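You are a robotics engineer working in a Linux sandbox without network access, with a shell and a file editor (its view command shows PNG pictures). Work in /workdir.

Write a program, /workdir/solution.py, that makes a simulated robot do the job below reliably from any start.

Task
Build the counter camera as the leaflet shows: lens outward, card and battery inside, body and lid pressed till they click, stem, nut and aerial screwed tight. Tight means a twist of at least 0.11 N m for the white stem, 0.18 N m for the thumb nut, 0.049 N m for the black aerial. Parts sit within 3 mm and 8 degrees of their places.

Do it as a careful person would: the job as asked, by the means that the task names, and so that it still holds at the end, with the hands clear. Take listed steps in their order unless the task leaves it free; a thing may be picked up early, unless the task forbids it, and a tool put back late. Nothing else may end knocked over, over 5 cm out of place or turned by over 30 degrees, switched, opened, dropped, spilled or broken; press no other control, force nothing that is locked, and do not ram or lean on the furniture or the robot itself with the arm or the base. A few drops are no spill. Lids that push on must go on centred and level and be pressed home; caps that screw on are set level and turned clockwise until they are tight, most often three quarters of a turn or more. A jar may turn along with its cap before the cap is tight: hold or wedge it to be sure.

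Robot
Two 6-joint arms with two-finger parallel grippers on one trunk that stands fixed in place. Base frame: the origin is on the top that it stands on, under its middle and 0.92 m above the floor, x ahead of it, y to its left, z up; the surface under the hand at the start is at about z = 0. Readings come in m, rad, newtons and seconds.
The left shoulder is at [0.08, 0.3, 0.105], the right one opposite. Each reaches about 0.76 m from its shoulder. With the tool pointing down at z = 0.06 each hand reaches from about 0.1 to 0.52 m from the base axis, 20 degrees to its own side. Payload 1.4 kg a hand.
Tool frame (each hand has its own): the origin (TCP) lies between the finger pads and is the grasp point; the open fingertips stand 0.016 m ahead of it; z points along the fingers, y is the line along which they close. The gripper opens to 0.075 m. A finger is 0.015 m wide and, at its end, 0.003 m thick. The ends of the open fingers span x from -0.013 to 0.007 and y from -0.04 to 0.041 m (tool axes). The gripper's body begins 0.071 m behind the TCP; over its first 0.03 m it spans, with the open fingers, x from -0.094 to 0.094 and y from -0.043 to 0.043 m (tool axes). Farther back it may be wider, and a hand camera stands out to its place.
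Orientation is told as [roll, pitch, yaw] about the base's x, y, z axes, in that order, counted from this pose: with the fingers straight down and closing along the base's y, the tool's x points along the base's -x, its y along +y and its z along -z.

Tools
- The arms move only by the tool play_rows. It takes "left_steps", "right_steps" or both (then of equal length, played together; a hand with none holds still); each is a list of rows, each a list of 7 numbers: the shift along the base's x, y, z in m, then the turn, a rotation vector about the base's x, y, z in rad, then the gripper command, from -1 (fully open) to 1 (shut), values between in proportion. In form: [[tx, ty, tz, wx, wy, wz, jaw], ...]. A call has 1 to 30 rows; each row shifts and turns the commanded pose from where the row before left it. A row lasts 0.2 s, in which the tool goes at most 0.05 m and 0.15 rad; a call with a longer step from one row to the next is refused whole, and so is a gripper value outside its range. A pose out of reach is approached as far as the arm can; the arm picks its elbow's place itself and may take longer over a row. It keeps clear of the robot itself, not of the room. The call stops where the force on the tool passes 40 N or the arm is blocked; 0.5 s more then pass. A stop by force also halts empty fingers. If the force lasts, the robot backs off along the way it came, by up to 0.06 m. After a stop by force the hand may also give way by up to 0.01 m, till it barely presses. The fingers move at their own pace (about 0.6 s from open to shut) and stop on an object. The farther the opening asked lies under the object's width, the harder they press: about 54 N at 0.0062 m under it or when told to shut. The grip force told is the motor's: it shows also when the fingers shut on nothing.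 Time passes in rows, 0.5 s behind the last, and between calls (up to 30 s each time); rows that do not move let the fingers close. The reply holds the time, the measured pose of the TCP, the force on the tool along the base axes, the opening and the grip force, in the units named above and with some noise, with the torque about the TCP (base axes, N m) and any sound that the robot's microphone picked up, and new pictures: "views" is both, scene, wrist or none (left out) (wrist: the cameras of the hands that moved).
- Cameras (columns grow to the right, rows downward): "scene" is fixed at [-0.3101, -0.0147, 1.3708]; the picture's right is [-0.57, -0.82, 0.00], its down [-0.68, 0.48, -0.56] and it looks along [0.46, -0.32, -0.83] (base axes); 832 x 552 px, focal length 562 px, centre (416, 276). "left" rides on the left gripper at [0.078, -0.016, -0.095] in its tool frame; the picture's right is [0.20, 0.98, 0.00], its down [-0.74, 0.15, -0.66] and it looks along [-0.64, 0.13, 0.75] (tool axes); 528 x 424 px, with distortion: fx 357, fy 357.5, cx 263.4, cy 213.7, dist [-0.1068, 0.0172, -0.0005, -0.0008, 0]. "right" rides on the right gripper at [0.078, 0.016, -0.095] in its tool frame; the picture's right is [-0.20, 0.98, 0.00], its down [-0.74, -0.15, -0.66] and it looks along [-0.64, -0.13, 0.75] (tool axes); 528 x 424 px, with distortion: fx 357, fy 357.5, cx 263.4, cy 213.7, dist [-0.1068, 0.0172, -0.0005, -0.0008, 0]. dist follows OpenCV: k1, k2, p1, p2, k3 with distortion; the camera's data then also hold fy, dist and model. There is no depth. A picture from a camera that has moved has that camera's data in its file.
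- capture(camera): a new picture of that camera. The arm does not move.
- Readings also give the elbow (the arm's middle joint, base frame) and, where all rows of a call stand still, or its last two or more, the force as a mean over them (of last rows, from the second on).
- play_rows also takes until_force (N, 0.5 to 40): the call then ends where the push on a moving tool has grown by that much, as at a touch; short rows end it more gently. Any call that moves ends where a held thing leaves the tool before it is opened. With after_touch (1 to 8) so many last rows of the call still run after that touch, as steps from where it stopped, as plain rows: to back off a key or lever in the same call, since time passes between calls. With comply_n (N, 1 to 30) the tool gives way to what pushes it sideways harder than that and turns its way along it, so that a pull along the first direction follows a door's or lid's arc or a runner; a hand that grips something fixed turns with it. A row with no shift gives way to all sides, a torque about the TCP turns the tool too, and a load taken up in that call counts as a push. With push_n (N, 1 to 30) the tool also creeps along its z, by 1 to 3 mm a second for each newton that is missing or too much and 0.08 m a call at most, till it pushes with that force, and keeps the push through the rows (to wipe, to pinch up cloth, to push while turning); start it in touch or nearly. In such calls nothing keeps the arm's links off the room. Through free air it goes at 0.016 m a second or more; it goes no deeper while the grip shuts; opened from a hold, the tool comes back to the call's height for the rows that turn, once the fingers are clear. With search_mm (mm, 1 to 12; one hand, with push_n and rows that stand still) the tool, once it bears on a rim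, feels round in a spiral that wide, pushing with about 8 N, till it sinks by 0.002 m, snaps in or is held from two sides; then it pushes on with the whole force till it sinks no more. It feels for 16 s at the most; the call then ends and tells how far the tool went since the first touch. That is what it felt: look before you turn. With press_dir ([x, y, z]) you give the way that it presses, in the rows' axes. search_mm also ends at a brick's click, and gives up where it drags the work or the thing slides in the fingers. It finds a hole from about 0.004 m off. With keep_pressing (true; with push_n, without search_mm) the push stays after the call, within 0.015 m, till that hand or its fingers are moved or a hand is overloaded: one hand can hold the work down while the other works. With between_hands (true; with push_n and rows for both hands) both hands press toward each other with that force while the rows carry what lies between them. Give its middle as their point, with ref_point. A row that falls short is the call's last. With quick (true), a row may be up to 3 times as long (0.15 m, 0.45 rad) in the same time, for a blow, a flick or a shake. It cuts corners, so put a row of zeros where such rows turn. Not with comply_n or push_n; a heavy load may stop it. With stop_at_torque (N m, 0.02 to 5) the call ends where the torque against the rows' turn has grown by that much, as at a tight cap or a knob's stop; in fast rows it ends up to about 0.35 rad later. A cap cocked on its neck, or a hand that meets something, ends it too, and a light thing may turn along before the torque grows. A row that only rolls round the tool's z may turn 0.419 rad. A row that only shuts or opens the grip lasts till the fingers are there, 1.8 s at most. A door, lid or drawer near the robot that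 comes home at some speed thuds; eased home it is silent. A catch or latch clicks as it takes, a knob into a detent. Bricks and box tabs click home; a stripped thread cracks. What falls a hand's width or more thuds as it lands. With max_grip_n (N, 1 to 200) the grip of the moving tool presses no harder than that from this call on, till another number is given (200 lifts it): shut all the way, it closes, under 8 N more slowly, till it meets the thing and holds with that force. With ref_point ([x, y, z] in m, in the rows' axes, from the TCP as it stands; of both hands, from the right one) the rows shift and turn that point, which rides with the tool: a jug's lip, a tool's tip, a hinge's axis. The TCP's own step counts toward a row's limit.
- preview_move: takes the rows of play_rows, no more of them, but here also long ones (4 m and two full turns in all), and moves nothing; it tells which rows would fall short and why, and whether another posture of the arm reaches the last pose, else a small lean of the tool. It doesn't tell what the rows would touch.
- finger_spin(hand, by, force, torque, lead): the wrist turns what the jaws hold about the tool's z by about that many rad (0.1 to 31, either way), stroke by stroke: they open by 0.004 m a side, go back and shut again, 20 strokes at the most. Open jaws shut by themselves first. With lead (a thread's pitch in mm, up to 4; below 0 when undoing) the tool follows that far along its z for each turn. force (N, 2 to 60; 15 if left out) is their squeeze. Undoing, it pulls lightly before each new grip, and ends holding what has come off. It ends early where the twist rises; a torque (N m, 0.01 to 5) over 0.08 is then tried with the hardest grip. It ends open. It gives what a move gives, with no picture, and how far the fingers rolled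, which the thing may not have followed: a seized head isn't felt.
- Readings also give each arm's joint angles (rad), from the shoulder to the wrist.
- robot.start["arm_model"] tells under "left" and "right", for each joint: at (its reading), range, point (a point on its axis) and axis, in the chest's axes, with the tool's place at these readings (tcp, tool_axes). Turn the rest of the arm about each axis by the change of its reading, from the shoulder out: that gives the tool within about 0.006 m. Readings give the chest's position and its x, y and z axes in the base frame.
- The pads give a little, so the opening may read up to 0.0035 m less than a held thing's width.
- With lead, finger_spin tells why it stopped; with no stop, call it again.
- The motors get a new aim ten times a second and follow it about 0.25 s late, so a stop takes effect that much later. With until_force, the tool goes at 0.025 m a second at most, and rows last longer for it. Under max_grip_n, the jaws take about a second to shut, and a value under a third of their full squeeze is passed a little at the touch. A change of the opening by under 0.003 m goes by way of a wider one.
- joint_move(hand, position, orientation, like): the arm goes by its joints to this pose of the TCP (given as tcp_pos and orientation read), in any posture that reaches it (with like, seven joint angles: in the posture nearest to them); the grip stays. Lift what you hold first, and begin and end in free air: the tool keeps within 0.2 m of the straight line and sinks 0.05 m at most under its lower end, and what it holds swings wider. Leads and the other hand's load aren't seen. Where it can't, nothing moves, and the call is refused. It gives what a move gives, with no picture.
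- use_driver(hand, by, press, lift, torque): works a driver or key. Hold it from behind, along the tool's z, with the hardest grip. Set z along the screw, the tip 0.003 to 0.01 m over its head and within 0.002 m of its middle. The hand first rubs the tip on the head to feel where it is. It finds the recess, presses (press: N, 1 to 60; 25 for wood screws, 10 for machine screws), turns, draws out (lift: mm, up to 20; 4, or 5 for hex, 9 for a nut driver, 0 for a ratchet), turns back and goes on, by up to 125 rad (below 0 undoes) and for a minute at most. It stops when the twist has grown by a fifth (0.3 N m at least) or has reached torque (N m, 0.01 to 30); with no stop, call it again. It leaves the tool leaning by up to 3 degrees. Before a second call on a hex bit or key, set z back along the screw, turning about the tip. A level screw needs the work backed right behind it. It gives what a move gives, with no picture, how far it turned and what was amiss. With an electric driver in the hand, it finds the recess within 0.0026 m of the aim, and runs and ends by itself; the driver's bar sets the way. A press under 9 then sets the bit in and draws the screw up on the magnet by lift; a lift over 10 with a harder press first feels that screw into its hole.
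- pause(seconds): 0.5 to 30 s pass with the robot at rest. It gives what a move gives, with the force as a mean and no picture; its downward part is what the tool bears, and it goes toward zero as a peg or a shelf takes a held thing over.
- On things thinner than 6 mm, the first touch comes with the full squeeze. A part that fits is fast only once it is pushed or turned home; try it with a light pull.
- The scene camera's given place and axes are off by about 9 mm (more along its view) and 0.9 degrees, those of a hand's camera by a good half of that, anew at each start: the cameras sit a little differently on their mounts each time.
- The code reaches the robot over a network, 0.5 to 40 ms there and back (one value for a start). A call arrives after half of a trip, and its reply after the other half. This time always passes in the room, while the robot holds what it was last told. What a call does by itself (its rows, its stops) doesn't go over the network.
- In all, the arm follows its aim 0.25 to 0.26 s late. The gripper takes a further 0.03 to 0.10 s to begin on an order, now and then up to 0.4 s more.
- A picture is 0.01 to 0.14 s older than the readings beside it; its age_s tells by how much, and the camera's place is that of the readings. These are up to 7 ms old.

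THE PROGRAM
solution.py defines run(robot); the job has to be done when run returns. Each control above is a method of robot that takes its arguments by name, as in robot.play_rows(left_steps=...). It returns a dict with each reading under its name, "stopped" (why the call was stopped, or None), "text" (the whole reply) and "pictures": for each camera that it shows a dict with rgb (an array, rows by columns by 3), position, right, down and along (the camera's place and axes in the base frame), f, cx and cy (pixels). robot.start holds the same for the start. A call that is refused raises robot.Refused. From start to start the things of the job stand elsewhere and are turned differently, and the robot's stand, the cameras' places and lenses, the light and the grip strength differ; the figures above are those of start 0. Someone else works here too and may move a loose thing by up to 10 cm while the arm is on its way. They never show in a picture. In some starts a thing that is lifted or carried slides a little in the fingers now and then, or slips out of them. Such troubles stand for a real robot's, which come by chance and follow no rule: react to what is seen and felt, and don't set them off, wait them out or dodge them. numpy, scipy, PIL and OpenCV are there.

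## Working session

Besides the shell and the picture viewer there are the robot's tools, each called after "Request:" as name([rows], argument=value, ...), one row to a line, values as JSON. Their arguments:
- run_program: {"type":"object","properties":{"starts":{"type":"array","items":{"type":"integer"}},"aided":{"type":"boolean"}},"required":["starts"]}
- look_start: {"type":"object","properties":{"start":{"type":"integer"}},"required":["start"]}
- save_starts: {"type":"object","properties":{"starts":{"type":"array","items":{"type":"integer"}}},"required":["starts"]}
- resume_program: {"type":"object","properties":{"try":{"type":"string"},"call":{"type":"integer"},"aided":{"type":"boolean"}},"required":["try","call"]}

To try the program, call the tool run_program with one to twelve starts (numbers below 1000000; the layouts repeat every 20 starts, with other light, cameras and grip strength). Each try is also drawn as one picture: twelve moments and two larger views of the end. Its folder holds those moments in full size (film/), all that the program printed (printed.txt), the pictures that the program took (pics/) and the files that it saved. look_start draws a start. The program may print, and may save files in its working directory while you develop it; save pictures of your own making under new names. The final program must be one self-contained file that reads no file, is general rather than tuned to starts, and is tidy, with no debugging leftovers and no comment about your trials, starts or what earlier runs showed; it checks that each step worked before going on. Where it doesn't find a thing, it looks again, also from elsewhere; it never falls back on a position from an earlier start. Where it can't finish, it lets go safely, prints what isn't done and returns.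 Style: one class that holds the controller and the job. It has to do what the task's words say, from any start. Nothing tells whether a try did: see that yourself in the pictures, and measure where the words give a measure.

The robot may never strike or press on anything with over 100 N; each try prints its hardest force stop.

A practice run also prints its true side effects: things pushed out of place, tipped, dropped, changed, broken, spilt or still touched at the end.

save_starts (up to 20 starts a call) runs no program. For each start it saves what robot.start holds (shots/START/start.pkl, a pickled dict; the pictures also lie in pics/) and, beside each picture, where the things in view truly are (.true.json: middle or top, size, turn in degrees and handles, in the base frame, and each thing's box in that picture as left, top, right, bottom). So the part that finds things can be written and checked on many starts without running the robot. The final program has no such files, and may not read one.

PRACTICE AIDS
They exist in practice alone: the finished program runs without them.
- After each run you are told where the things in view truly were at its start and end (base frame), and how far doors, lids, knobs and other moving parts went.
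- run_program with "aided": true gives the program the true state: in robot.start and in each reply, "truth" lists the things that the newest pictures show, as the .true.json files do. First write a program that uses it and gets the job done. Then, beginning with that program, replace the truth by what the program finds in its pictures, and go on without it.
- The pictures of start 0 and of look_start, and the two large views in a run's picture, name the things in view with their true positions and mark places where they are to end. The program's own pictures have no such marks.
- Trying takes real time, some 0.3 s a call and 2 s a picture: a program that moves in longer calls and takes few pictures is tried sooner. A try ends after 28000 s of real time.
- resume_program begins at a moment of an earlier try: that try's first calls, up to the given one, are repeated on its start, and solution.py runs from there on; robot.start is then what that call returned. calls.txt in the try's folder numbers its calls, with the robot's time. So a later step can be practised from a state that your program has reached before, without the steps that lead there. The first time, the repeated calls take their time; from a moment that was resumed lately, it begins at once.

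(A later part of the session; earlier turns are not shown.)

```bash
cd /workdir; cat src/e_job.py devx.py solution.py det.py fake.py
```

```text
    # ------------------------------------------------------------ handling

    def sees(self, name, *hands):
        """Looks with these hands; tells whether one of them found the thing where it is believed to be."""
        return any(name in fits and fits[name].good for fits in self.look(*hands).values())

    def pick(self, hand, name, choice):
        """Takes a part with one of its grips and lifts it; tells whether it is in the hand."""
        arm, ways = self.arms[hand], grips(name)
        grip, width = ways.tools[choice], ways.widths[choice]
        top = place(self.where(name), SHAPES[name].corners)[:, 2].max()
        rise = min(top - place(self.where(name) @ grip, PAD[None])[0, 2] + 1.4 * HOVER, 3 * HOVER)
        postures = self.joints_for(hand, lifted(np.array([rise, 0])) @ self.where(name) @ grip)[0]
        self.claim(hand, postures)
        if not self.travel(hand, postures[0], min(width + 2 * GAPE + 6 * MM, OPEN)):
            return False
        self.loosen(name, (1, 1, 0, 0, 0, 10))
        if not self.sees(name, hand):
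            self.doubted.add(name)
            return False
        self.line(hand, lifted(rise) @ self.where(name) @ grip)
        if self.line(hand, self.where(name) @ grip, until_force=15) and self.sees(name, hand):
            self.settle(hand, self.where(name) @ grip, tolerance=1.2 * MM)
            self.set_jaw(hand, 0, max_grip_n=GRIPS[name].squeeze)
            if -4.5 * MM < arm.width - width < 2.5 * MM:
                self.take_hold(hand, name, grip)
                self.line(hand, lifted(2 * HOVER) @ self.where(hand))
                return arm.holds == name
            self.set_jaw(hand, width + 2 * GAPE)
        self.line(hand, lifted(rise) @ self.where(hand))
        self.doubted.add(name)
        return False

    def take_hold(self, hand, name, grip):
        """Believes a part to sit between the pads, which centre it and set it square."""
        self.arms[hand].holds = name
        pad = pose(PAD)
        slip = gap(pad, self.relation(name, hand)[0] @ grip @ pad) * (1, 0, 1, 0, 1, 0)
        self.believe(name, hand, pad @ pose(slip[:3], slip[3:]) @ inv(grip @ pad), IN_HAND, grip @ pad)

    def let_go(self, hand, parent, deviation):
        arm = self.arms[hand]
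        name, arm.holds = arm.holds, None
        self.hand_over(name, parent)
        self.loosen(name, deviation)
        self.set_jaw(hand, arm.width + GAPE + 2 * MM)

    def lose(self, hand):
        """Notes that a part has slipped out of a hand."""
        name, self.arms[hand].holds = self.arms[hand].holds, None
        self.hand_over(name, None)
        self.known.remove(name)

    def withdraw(self, hand, name):
        """Lifts the open fingers off a part."""
        top = place(self.where(name), SHAPES[name].corners)[:, 2].max()
        rise = top - place(self.where(hand), PAD[None])[0, 2] + 1.4 * HOVER
        self.line(hand, lifted(np.clip(rise, HOVER, 3 * HOVER)) @ self.where(hand))

    def put_down(self, hand, spot):
        """Sets the held part down on the counter."""
        name = self.arms[hand].holds
        postures = self.joints_for(hand, lifted(np.array([2 * HOVER, 0])) @ spot @ inv(self.value[name]))[0]
        self.claim(hand, postures)
        if not self.travel(hand, postures[0]):
            return False
        self.look(hand)
        self.line(hand, lifted(-1.5 * MM) @ spot @ inv(self.value[name]), until_force=10)
        if self.arms[hand].holds:
            self.let_go(hand, None, ON_COUNTER)
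            self.believe(name, None, levelled(self.where(name)) - lifted(self.where(name)[2, 3]) + np.eye(4),
                         (3, 3, .3, 2, 2, 50))
            self.withdraw(hand, name)
        return True

    def fetch(self, name):
        """Gets a part into a hand in a way that suits its seat; returns that hand."""
        for _ in range(6):
            plan = self.transfer_plan(name) if self.find(name) else None
            if plan is None:
                break
            if self.pick(plan.hand, name, plan.choice):
                if plan.relay is None:
                    return plan.hand
                self.put_down(plan.hand, plan.relay)
        return None

    def find(self, name):
        return True

    # ------------------------------------------------------------ fitting

    def held_over(self, hand, rises):
        """Tool poses that hold the hand's part at these heights over its seat."""
        name = self.arms[hand].holds
        return self.seat(name) @ lifted(rises) @ inv(self.value[name])

    def rise(self, name):
        return gap(self.seat(name), self.where(name))[2]

    def approach(self, hand):
        """Carries the held part over its seat, turned the easiest way, and brings the other camera up."""
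        arm = self.arms[hand]
        name, seat = arm.holds, SEATS[arm.holds]
        rises = np.array([seat.hover, seat.entry, seat.drop]) * MM
        turns = np.arange(0, 360, seat.period) * DEG
        tools = self.seat(name) @ lifted(rises)[:, None] @ yawed(turns) @ inv(self.value[name])
        ease = self.ease(hand, tools, arm.width + GAPE, self.surroundings(hand))
        twist = np.abs(self.joints_for(hand, tools[0])[0][:, 5])
        self.turn_frame(name, -turns[(ease - .1 * twist).argmax()])
        postures = self.joints_for(hand, self.held_over(hand, rises))[0]
        self.claim(hand, postures)
        if not self.travel(hand, postures[0]):
            return []
        self.loosen(name, IN_HAND, inv(self.value[name]) @ pose(PAD))
        self.look(hand)
        mouth = place(self.seat(name), np.array([[*GRIPS[name].at[:2], seat.entry]]) * MM)[0]
        helps = self.view(OTHER[hand], name, seat.on, mouth)
        return [hand] + [OTHER[hand]] * helps

    def line_up(self, hand, cameras):
        """Brings the held part to rest just over the mouth of its seat, by what the cameras see."""
        name = self.arms[hand].holds
        entry = SEATS[name].entry * MM
        for clear in (7 * MM, 3 * MM, 3 * MM):
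            if self.arms[hand].holds != name or not self.sees(name, *cameras):
                return False
            miss = gap(self.seat(name) @ lifted(entry), self.where(name))
            if norm(miss[:2]) < .8 * MM and miss[2] < 5 * MM and norm(miss[3:]) < .025:
                break
            target = self.held_over(hand, entry + clear)
            if abs(miss[2] - clear) > 2 * MM:
                self.line(hand, target, 4 * MM)
            self.settle(hand, target, self.value[name][:3, 3], clear / 5, 3)
        return self.arms[hand].holds == name

    def feel_in(self, hand):
        """Bears lightly on the mouth of the seat and feels around on it till the part sinks in."""
        arm = self.arms[hand]
        name = arm.holds
        entry = SEATS[name].entry * MM
        for depth in (3 * MM, 5 * MM):
            self.line(hand, self.held_over(hand, entry - depth), 2 * MM)
            if arm.holds != name or self.rise(name) < entry - 3 * MM:
                return arm.holds == name
            level = self.joints_for(hand, self.held_over(hand, self.rise(name)), arm.q)[0]
            arm.trim = (arm.trim + .9 * (level - arm.q)).clip(-.025, .025)
        self.push(hand, 4, search_mm=4)
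        return arm.holds == name and self.rise(name) < entry - 3 * MM

    def press(self, hand):
        """Presses the held part harder and harder till it clicks."""
        for force in (4, 7, 10, 14, 18):
            if self.sounds:
                break
            self.push(hand, force)
        return bool(self.sounds)

    def lower(self, hand, cameras):
        """Lets the held part down into its seat; tells whether it went in."""
        name = self.arms[hand].holds
        seat, self.sounds = SEATS[name], []
        for _ in range(4):
            if not self.line_up(hand, cameras):
                return False
            if self.feel_in(hand):
                if self.rise(name) > seat.drop * MM + MM:
                    self.line(hand, self.held_over(hand, seat.drop * MM), 3 * MM, until_force=12)
                return self.arms[hand].holds == name
            self.arms[hand].trim = np.zeros(6)
            self.line(hand, self.held_over(hand, seat.entry * MM + 5 * MM))
            self.loosen(name, IN_HAND, inv(self.value[name]) @ pose(PAD))
            self.loosen('foot', (2, 2, 0, 0, 0, 20))
        return False

    def mount(self, hand):
        """Lets go of a part that has entered its seat, and takes it to be centred there."""
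        name = self.arms[hand].holds
        seat, rise = SEATS[name], max(self.rise(name), 0)
        turn = heading(inv(self.seat(name)) @ self.where(name))
        self.let_go(hand, seat.on, np.zeros(6))
        relative, about = pose(np.multiply(seat.at, MM)) @ lifted(min(rise, seat.drop * MM)), np.eye(4)
        if name == 'arm':
            relative, about = yawed(turn) @ relative, BOSS
        self.believe(name, seat.on, relative, (.3, .3, 1, 70, 20, 60) if name == 'arm' else (.3, .3, 2.5, 8, 8, 8), about)
        self.mounted.append(name)

    def screw(self, name):
        """Turns a part clockwise, stroke by stroke, till it is down and the twist tells that it is tight."""
        thread, width = THREADS[name], GRIPS[name].width * MM
        plan = self.stroke_plan(name)
        if plan is None:
            return False
        hand, count = plan.hand, len(plan.tools)

        def ring(rises):
            tools = pose(self.seat(name)[:3, 3]) @ lifted(rises * np.ones(count)) @ plan.tools
            return tools, self.joints_for(hand, tools)[0]

        above = ring(plan.over)[1][plan.door]
        self.claim(hand, np.vstack([above, ring(0)[1]]))
        if not self.travel(hand, above, width + 2 * GAPE + 2 * MM):
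            return False
        cameras = [hand] + [OTHER[hand]] * self.view(OTHER[hand], name, SEATS[name].on, self.seat(name)[:3, 3])
        self.look(*cameras)
        self.line(hand, ring(self.rise(name))[0][plan.door], until_force=15)
        self.play(hand, ring(self.rise(name))[1][plan.door::-1])
        tight, squeeze = 0, thread.squeeze
        for stroke in range(45):
            rise = np.clip(self.rise(name), 0, 8 * MM)
            tools, postures = ring(rise - np.linspace(0, MM, count))
            self.settle(hand, tools[0], tolerance=1.2 * MM, tries=3)
            self.set_jaw(hand, 0, max_grip_n=squeeze)
            before = self.reply[hand + '_torque'][2]
            self.play(hand, postures[1:], stop_at_torque=thread.tight * 1.5)
            stiff, twist = 'torque' in (self.reply['stopped'] or ''), self.reply[hand + '_torque'][2]
            reached = norm(postures - self.arms[hand].q, axis=1).argmin()
            self.set_jaw(hand, width + 2 * GAPE)
            self.play(hand, ring(rise)[1][:reached + 1][::-1])
            self.loosen(name, (0, 0, .7, 0, 0, 0))
            self.loosen('foot', (1, 1, 0, 0, 0, 20))
            if name == 'nut':
                self.loosen('arm', (0, 0, 0, 20, 5, 100), BOSS)
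            self.look(*cameras)
            self.note(name, stroke, reached, before, twist)
            tight = tight + 1 if stiff and reached < 4 and self.rise(name) < 1.5 * MM else 0
            if tight == 2:
                break
        self.play(hand, ring(0)[1][:plan.door + 1])
        self.line(hand, ring(plan.over)[0][plan.door])
        return tight == 2
"""development hooks: logging, truth, overlays, snapshots"""
import sys,pickle,time,traceback,os
sys.path.insert(0,'/workdir')
import sol
from sol import *
np.set_printoptions(linewidth=220,suppress=True,precision=1)
NAMES={'round black foot':'foot','grey arm':'arm','red memory card':'card','orange battery':'battery','white stem':'stem','thumb nut':'nut','white camera body':'body','grey lid':'lid','black aerial':'aerial','blue parts board':'board','blue parts block':'block','camera leaflet':'leaflet'}
def say(*a):
    with open('log.txt','a') as f: print(*a,file=f)
def tpose(t): return pose(t['centre'],Z*np.radians(t['yaw']))@lifted(-t['size'][2]/2)
class Dev(CameraBuilder):
    n=0;truth={};quiet=False
    def call(s,tool,**k):
        t=time.time();r=super().call(tool,**k);s.n+=1
        for o in r.get('truth',[]):
            if o['name'] in NAMES:s.truth={**s.truth,NAMES[o['name']]:o}
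        if tool=='capture':s.fresh=[NAMES[o['name']] for o in r.get('truth',[]) if o['name'] in NAMES];return r
        extra=[l for l in r['text'].split('\n') if l.strip() and not any(l.startswith(a) for a in('t:','left_','right_','chest','left joints','right joints'))]
        hs=[h for h in SIDE if h+'_steps' in k or k.get('hand')==h]
        o={a:(round(b,4) if isinstance(b,float) else b) for a,b in k.items() if 'steps' not in a and a not in('hand','position','orientation','like')}
        say('#%d'%s.n,'t%.0f'%r.get('t',0),tool[:6],*['%s n%d %s F%s M%.2f w%.1f g%.0f'%(h[0],len(k.get(h+'_steps',[])),place(s.where(h),PAD[None])[0]*1e3,np.array(r[h+'_contact_force']).round(),r[h+'_torque'][2],r[h+'_width']*1e3,r[h+'_gripper_force']) for h in hs if h+'_torque' in r],o or '',' | '.join(extra)[:400])
        return r
    def study(s,h,pic):
        f=super().study(h,pic)
        say('#%d'%s.n,'  look',h[0],' '.join('%s:%d/%d/%d%s'%(k[:4],v.count,v.quality*100,v.surprise,('w' if v.wide else '')+('' if v.good else '!')) for k,v in f.items()))
        im=cv2.resize(pic.rgb[...,::-1],None,fx=2,fy=2,interpolation=cv2.INTER_CUBIC);im=(255*(im/255.)**.75).astype(np.uint8)
        for k,v in f.items():
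            for (a,b),hit in zip(v.seen.pixels*2+.5,v.hits):cv2.circle(im,(int(a*8),int(b*8)),9,((0,255,0) if v.good else (0,255,255)) if hit else (0,0,255),-1,cv2.LINE_AA,3)
        cv2.imwrite('ov_%03d_%s.jpg'%(s.n,h[0]),im[::-1,::-1],[1,85])
        return f
    def seed(s):
        for k,o in s.truth.items():
            if k not in s.known:s.believe(k,None,tpose(o),(2,2,.5,2,2,20) if o['tilt']==0 else (3,3,2,150,150,40),pose(SHAPES[k].middle))
    def report(s,*names):
        for k in names:
            T=s.where(k);o=s.truth.get(k);c=place(T,SHAPES[k].middle[None]*(0,0,1))[0]
            say('   ',k,'bel',c*1e3,'yaw %.1f tilt %.1f'%(heading(T)/DEG,np.arccos(min(T[2,2],1))/DEG),'| true',o and (o['centre'],o['yaw'],o['tilt']))
    def snapshot(s,tag):
        pickle.dump({k:v for k,v in s.__dict__.items() if k!='robot' and k!='lens'},open('snap_%s.pkl'%tag,'wb'));say('=== snapshot',tag,'call',s.n)
    @classmethod
    def restore(c,robot,path):
        s=c.__new__(c);s.sounds=[];s.__dict__.update(pickle.load(open(path,'rb')));s.robot=robot
        s.lens=picture(pickle.load(open('/workdir/shots/0/start.pkl','rb'))['pictures']['left']);return s
    def tsurvey(s):
        s.truth={NAMES[o['name']]:o for o in s.robot.start['truth'] if o['name'] in NAMES};s.seed();s.wake()
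        for h,pts in(("left",[(.42,.27),(.25,.3),(.16,.1),(.4,.05)]),("right",[(.42,-.12),(.24,-.22),(.14,-.08),(.3,.05)])):
            for p in pts:
                q,C=s.viewpoints(h,np.r_[p,0],(.28,.36),(45,80))
                s.travel(h,q[np.argmin(norm(q-s.arms[h].q,axis=1))],OPEN);pic=s.snap(h);s.seed();s.study(h,pic)
            s.park(h)
def guard(f):
    def run(robot):
        try:f(robot)
        except BaseException:say(traceback.format_exc());print('EXC',traceback.format_exc()[-300:])
    return run
def _note(s,name,*a):
    say('NOTE',name,*[round(v,3) if isinstance(v,float) else v for v in a],'rise %.1f'%(s.rise(name)*1e3),'| true',*['%s %s %s %s'%(k[:4],[round(v*1e3) for v in s.truth[k]['centre']],s.truth[k]['yaw'],s.truth[k]['tilt']) for k in dict.fromkeys([name,'arm' if 'arm' in s.mounted else name,'foot'])])
Dev.note=_note
_of=Dev.feel_in
def _feel(s,h):
    n=s.arms[h].holds;s.report(n,SEATS[n].on);k=s.n;r=_of(s,h);say('feel',r,s.n-k);return r
Dev.feel_in=_feel
_oc=Dev.call
def _call(s,tool,**k):
    r=_oc(s,tool,**k)
    if tool=='play_rows':
        for h in SIDE:
            if h+'_steps' in k:
                a=s.arms[h]
                with open('lag.txt','a') as f:print(s.n,h,int(bool(r['stopped'])),len(k[h+'_steps']),*np.r_[s.ideal_joints(h,a.aim,a.q)[0],a.q,a.way].round(5),*r[h+'_contact_force'],*r[h+'_torque'],file=f)
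    return r
Dev.call=_call
def step(c,name):
    say('=====',name)
    if name=='arm':c.choose_bearing();say('bearing',heading(c.where('stem'))/DEG)
    h=c.fetch(name)
    if h is None:say('FAIL fetch');return False
    cams=c.approach(h);say('cams',cams)
    c.cams=cams;c.snapshot(name+'_over')
    return step2(c,name,h,cams)
def step2(c,name,h,cams,low=True):
    if low and (not cams or not c.lower(h,cams)):say('FAIL lower');c.look(*cams);c.note(name);return False
    c.look(*cams);c.note(name)
    if name in('body','lid'):
        say('press',c.press(h),c.sounds);c.look(*cams);c.note(name)
    c.mount(h);c.withdraw(h,name);c.look(*cams);c.note(name)
    if name in THREADS:c.snapshot(name+'_on');say('screw',c.screw(name))
    c.snapshot(name);return True
import sys; sys.path.insert(0,'/workdir')
from devx import *
K=np.array([80,80,80,40,10,10.])
def bear(c,h,q,F,pt):
    now=c.chain(h,q);p=place(now.tool,pt[None])[0]
    c.arms[h].trim=np.zeros(6)
    start=c.commanded(h);end=q+np.cross(now.axes,p-now.points)@F/K
    c.play(h,c.between(start,end,.012))
    c.call('pause',seconds=.5);c.snap('right');t=c.truth
    say('F',F,'read',c.reply[h+'_contact_force'],c.reply[h+'_torque'],'dq',(c.arms[h].q-q)*1e3,'body',t['body']['centre'],t['body']['tilt'],'lid',t['lid']['centre'],'foot',t['foot']['tilt'])
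@guard
def run(robot):
    c=Dev.restore(robot,'/workdir/runs/012_start12/snap_lid.pkl')
    h='left';name='lid';cams=c.cams
    ways=grips('lid');tools=c.where('lid')@ways.tools
    k=np.argmin(norm(gap(c.where(h),tools)[:,3:],axis=1));T=tools[k]
    c.line(h,lifted(30*MM)@T);c.set_jaw(h,ways.widths[k]+10*MM);c.line(h,T);c.settle(h,T);c.set_jaw(h,0,max_grip_n=40)
    q=c.arms[h].q.copy();ax=c.where('body')[:3,:3]
    def ramp(d,fs,bias=0*Z):
        c.sounds=[];say('--- ramp',d)
        for f in fs:
            bear(c,h,q,f*d+bias,PAD)
            if c.sounds:break
        s=list(c.sounds);bear(c,h,q,0*Z,PAD);return s
    def click():
        if 'snap' not in ''.join(ramp(-Z,[3,6,9,12])):
            ramp(Z,[3,5]);ramp(-Z,[3,6,9,12])
    click()
    ramp(ax[:,0],[2,3,4,5,6,7,8]);click()
    ramp(ax[:,1],[2,3,4,5,6,7,8]);click()
    ramp(Z,[2,4,6,8,10,12]);click()
"""replay random survey pictures through study+search"""
from tk import *
from devx import tpose as tp,NAMES as NM
from mont import montage
PER={'foot':1e-3,'stem':1e-3,'nut':1e-3,'aerial':1e-3,'lid':np.pi,'battery':np.pi,'card':np.pi}
ims=[];lab=[]
for s in map(int,sys.argv[2:]):
    L=pickle.load(open(f'runs/005_start{s}/log.pkl','rb'));T={NM[o['name']]:tp(o) for n,k,r in L for o in r.get('truth',[]) if o['name'] in NM}
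    V=pickle.load(open(f'v/V{s}.pkl','rb'))[0];S=[];last=None
    for n,k,r in L[1:]:
        if 'left_tcp_pos' in r:last=r
        S+=[(last,h,d) for h,d in r['pictures'].items() if h!='scene']
    S=[x for x,w in zip(S,V) if w.C[2,3]>.21 and w.C[2,2]<-.55]
    for seed in range(int(sys.argv[1])):
        rng=np.random.default_rng(seed);c=CameraBuilder(Record(start=L[0][2]));t=time.time();ev=[]
        def err(k):
            m=SHAPES[k].middle[None];return norm(place(c.where(k),m)-place(T[k],m))*1e3,abs(wrapped(heading(c.where(k))-heading(T[k]),PER.get(k,2*np.pi)))/DEG
        ad=c.adopt
        def adopt(k,h,f):
            ad(k,h,f);d,y=err(k);bad=d>45 or y>14;ev.append('%d:%s%s'%(i,k[:4],'(BAD d%d y%d m%.2f s%.2f)'%(d,y,f.merit,f.shown) if bad else ''))
            if bad:
                im=(255*(pic.rgb[...,::-1]/255.)**.7).astype(np.uint8)
                for u,v in f.seen.pixels:cv2.circle(im,(int(u),int(v)),1,(0,0,255),-1)
                ims.append(cv2.resize(im[::-1,::-1],None,fx=.6,fy=.6));lab.append('%d.%d %s'%(s,seed,k))
        c.adopt=adopt
        for i,j in enumerate(rng.permutation(len(S))[:30]):
            r,h,d=S[j];c.take_readings(r);pic=picture(d);c.search(h,pic,c.study(h,pic))
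            if min(c.trust.values())>=2:break
        print(s,seed,'views',i+1,'t%.0f'%(time.time()-t),*ev,'| open',[k for k in c.trust if c.trust[k]<2],'wrong',['%s %d %d'%(k,*err(k)) for k in c.known if err(k)[0]>12 or err(k)[1]>6],flush=True)
if ims:montage(ims[:18],'v/d%s.png'%sys.argv[2],6,lab)
"""kinematic stand-in for the robot, to shake out errors before a real try"""
import sys,os,pickle
from devx import *
class Fake:
    class Refused(Exception):pass
    def __init__(s,n):
        import json
        s.start=pickle.load(open(f'/workdir/shots/{n}/start.pkl','rb'));s.st=dict(s.start);s.st['stopped']=None;s.st['text']='';s.m=CameraBuilder(s);T={}
        for c in['scene','left','right']:
            for t in json.load(open(f'/workdir/shots/{n}/pics/000_{c}.true.json'))['things']:T.setdefault(t['name'],t)
        def walk(o):
            if isinstance(o,dict):
                if 'name' in o:yield o
                else:
                    for v in o.values():yield from walk(v)
            elif isinstance(o,(list,tuple)):
                for v in o:yield from walk(v)
        f=f'/workdir/runs/005_start{n}/log.pkl'
        if os.path.exists(f):T={**{o['name']:o for o in walk(pickle.load(open(f,'rb')))},**T}
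        s.start['truth']=list(T.values())
    def play_rows(s,**k):
        s.st=dict(s.st);s.m.reply=s.st
        for h in SIDE:
            if h+'_steps' not in k:continue
            T=s.m.read_pose(h);q=np.array(s.st[h+'_joint angles'])[JOINTS];assert 0<len(k[h+'_steps'])<=30
            for r in k[h+'_steps']:
                assert norm(r[:3])<=.05 and norm(r[3:6])<=.15 and abs(r[6])<=1,r
                p=T[:3,3]+r[:3];T=pose(turn=r[3:6])@T;T[:3,3]=p;q,ok=s.m.ideal_joints(h,T,q);lo,hi=s.m.arms[h].limits
                if not ok or (q<lo).any() or (q>hi).any():say('FAKE limit',q*1e3)
            s.st[h+'_tcp_pos']=T[:3,3];s.st[h+'_orientation']=Rotation.from_matrix((T@FINGERS_DOWN)[:3,:3]).as_euler('xyz');s.st[h+'_joint angles']=np.insert(q,2,0);s.st[h+'_width']=max((1-r[6])*OPEN/2,s.held.get(h,0));s.st['t']+=.5+.2*len(k[h+'_steps'])
        return s.st
    held={}
    def capture(s,camera):return dict(pictures={camera:dict(s.start['pictures'][camera],rgb=s.start['pictures'][camera]['rgb']*0)},text='')
    def __getattr__(s,n):return lambda **k:s.st
def blind():
    def study(s,h,pic):return {k:Record(good=True,quality=1,count=50) for k in s.known}
    Dev.study=study
    o=Dev.pick
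    def pick(s,h,name,choice):
        s.robot.held[h]=grips(name).widths[choice]-.001;return o(s,h,name,choice)
    Dev.pick=pick
    l=Dev.let_go
    def let_go(s,h,*a,**k):
        s.robot.held[h]=0;return l(s,h,*a,**k)
    Dev.let_go=let_go
if __name__=='__main__':
    os.makedirs('/tmp/fk',exist_ok=True);os.chdir('/tmp/fk');open('log.txt','w');blind();import solution;solution.run(Fake(int(sys.argv[1])))
```

View /workdir/start0/pics/000_scene.png

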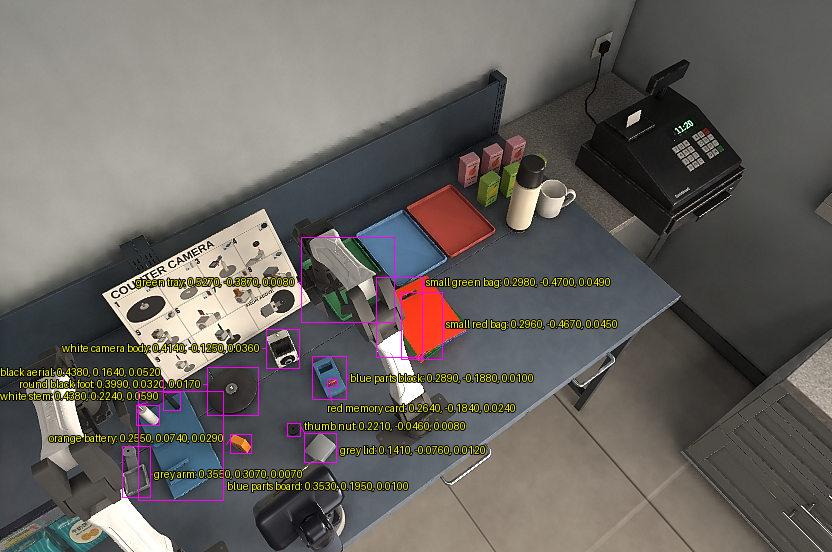

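```bash
cd /workdir; cat runs/01*/log.txt runs/00[6-9]*/log.txt 2>/dev/null | grep -o "heard: [^|]*" | sort | uniq -c; cat runs/01*/log.txt runs/00[6-9]*/log.txt | grep -oi "stopped[^|]*" | sed 's/[0-9.]\+/N/g' | sort | uniq -c; grep -h "NOTE" runs/011_start12/log.txt | cut -c1-170 | grep -v "stem [0-9]\|nut [0-9]" | head -30; cat tk.py mont.py | head -60
```

```text
      5 heard: pop
      5 heard: snap
      1 heard: snap, pop
      3 stopped in row N (left hand): it sank and bears again, or is held from two sides; the commanded pose is now the measured one
      1 stopped in row N (left hand): the force on the tool changed by as much as was asked; the commanded pose now lies on the row's line, as far along as the tool got
      1 stopped in row N (left hand): the held thing left the tool; the commanded pose is now the measured one
     31 stopped in row N (left hand): the torque grew by the amount asked; the commanded pose is now the measured one
      1 stopped: the force on the tool changed by as much as was asked; the commanded pose is now the measured one 
      2 stopped: the grip shut on nothing
      2 stopped: the twist at the wrist rose to the torque asked for
NOTE battery rise 5.6 | true batt [306, 101, 156] 13.0 1 arm [319, 54, 104] -165.0 0 foot [330, 12, 17] -70.0 0
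NOTE battery rise 2.8 | true batt [306, 102, 154] 15.0 0 arm [319, 54, 104] -165.0 0 foot [330, 12, 17] -70.0 0
NOTE lid rise 2.1 | true lid [309, 94, 178] -165.0 1 arm [319, 54, 104] -165.0 0 foot [330, 12, 17] -70.0 0
NOTE lid rise 2.1 | true lid [308, 94, 178] -165.0 3 arm [319, 54, 104] -165.0 0 foot [330, 12, 17] -70.0 0
NOTE lid rise 2.2 | true lid [308, 94, 178] -165.0 0 arm [319, 54, 104] -165.0 0 foot [330, 12, 17] -70.0 0
import pickle,sys,time,numpy as np
from sol import *
from models import NAMES
np.set_printoptions(linewidth=220,suppress=True,precision=1)
def tpose(t): return pose([t['centre'][0],t['centre'][1],t['foot_top_z'][0]],Z*np.radians(t['yaw']))
def track(s,verbose=False):
    L=pickle.load(open(f'runs/005_start{s}/log.pkl','rb'));c=CameraBuilder(Record(start=L[0][2]));tr={}
    for n,k,r in L:
        for t in r.get('truth',[]):
            if t['name'] in NAMES and t['tilt']==0:tr[NAMES[t['name']]]=tpose(t)
    rng=np.random.default_rng(s)
    for k,T in tr.items():c.believe(k,None,T@pose(rng.normal(0,1,3)*[.001,.001,0],Z*rng.normal(0,.01)),(2,2,.3,2,2,20))
    V=[];t0=time.time()
    for n,k,r in L[1:]:
        if 'left_tcp_pos' in r:c.take_readings(r)
        for h,d in r['pictures'].items():
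            if h=='scene':continue
            p=picture(d);C0=c.where((h,'camera'));f=c.study(h,p);C=c.where((h,'camera'))
            p.tone=p.slopes=p.ridges=None;V.append(Record(pic=p,hand=h,C=C,fits=f,pred=gap(C0,C),screens=c.screens(h),q=c.arms[h].q))
            if verbose:print(len(V),h[0],gap(C0,C)*1e3,' '.join('%s:%d/%d%s'%(k[:3],v.quality*100,v.surprise,'' if v.good else '!') for k,v in f.items()))
    return c,V,tr,time.time()-t0
if __name__=='__main__':
    for s in map(int,sys.argv[1:]):
        c,V,tr,t=track(s,len(sys.argv)==2)
        print(s,'time/pic %.2f'%(t/len(V)),'pred',*[np.median(np.abs([v.pred for v in V if v.hand==h][10:] or [[0]*6]),0)*1480 for h in SIDE])
        print('  ',{k:'%d/%d'%(sum(v.fits[k].good for v in V if k in v.fits),sum(k in v.fits for v in V)) for k in ['left','right']+list(tr)})
        print('  ',*['%s %s'%(k[:3],(c.where(k)[:3,3]-T[:3,3])*1e3) for k,T in tr.items()])
import sys,cv2,numpy as np
def montage(ims,out,cols=3,labels=None):
    h=max(i.shape[0] for i in ims);w=max(i.shape[1] for i in ims);rows=-(-len(ims)//cols)
    M=np.zeros((rows*h,cols*w,3),np.uint8)
    for k,i in enumerate(ims):
        y,x=k//cols*h,k%cols*w;M[y:y+i.shape[0],x:x+i.shape[1]]=i
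        if labels: cv2.putText(M,str(labels[k]),(x+4,y+16),0,0.55,(0,255,255),1,cv2.LINE_AA)
    cv2.imwrite(out,M)
if __name__=='__main__':
    out,cols,sc,flip=sys.argv[1],int(sys.argv[2]),float(sys.argv[3]),int(sys.argv[4]);fs=sys.argv[5:]
    ims=[cv2.resize(cv2.imread(f),None,fx=sc,fy=sc,interpolation=cv2.INTER_CUBIC if sc>1 else cv2.INTER_AREA) for f in fs]
    if flip: ims=[i[::-1,::-1] for i in ims]
    montage(ims,out,cols,[f.split('/')[-1][:-4] for f in fs])
```

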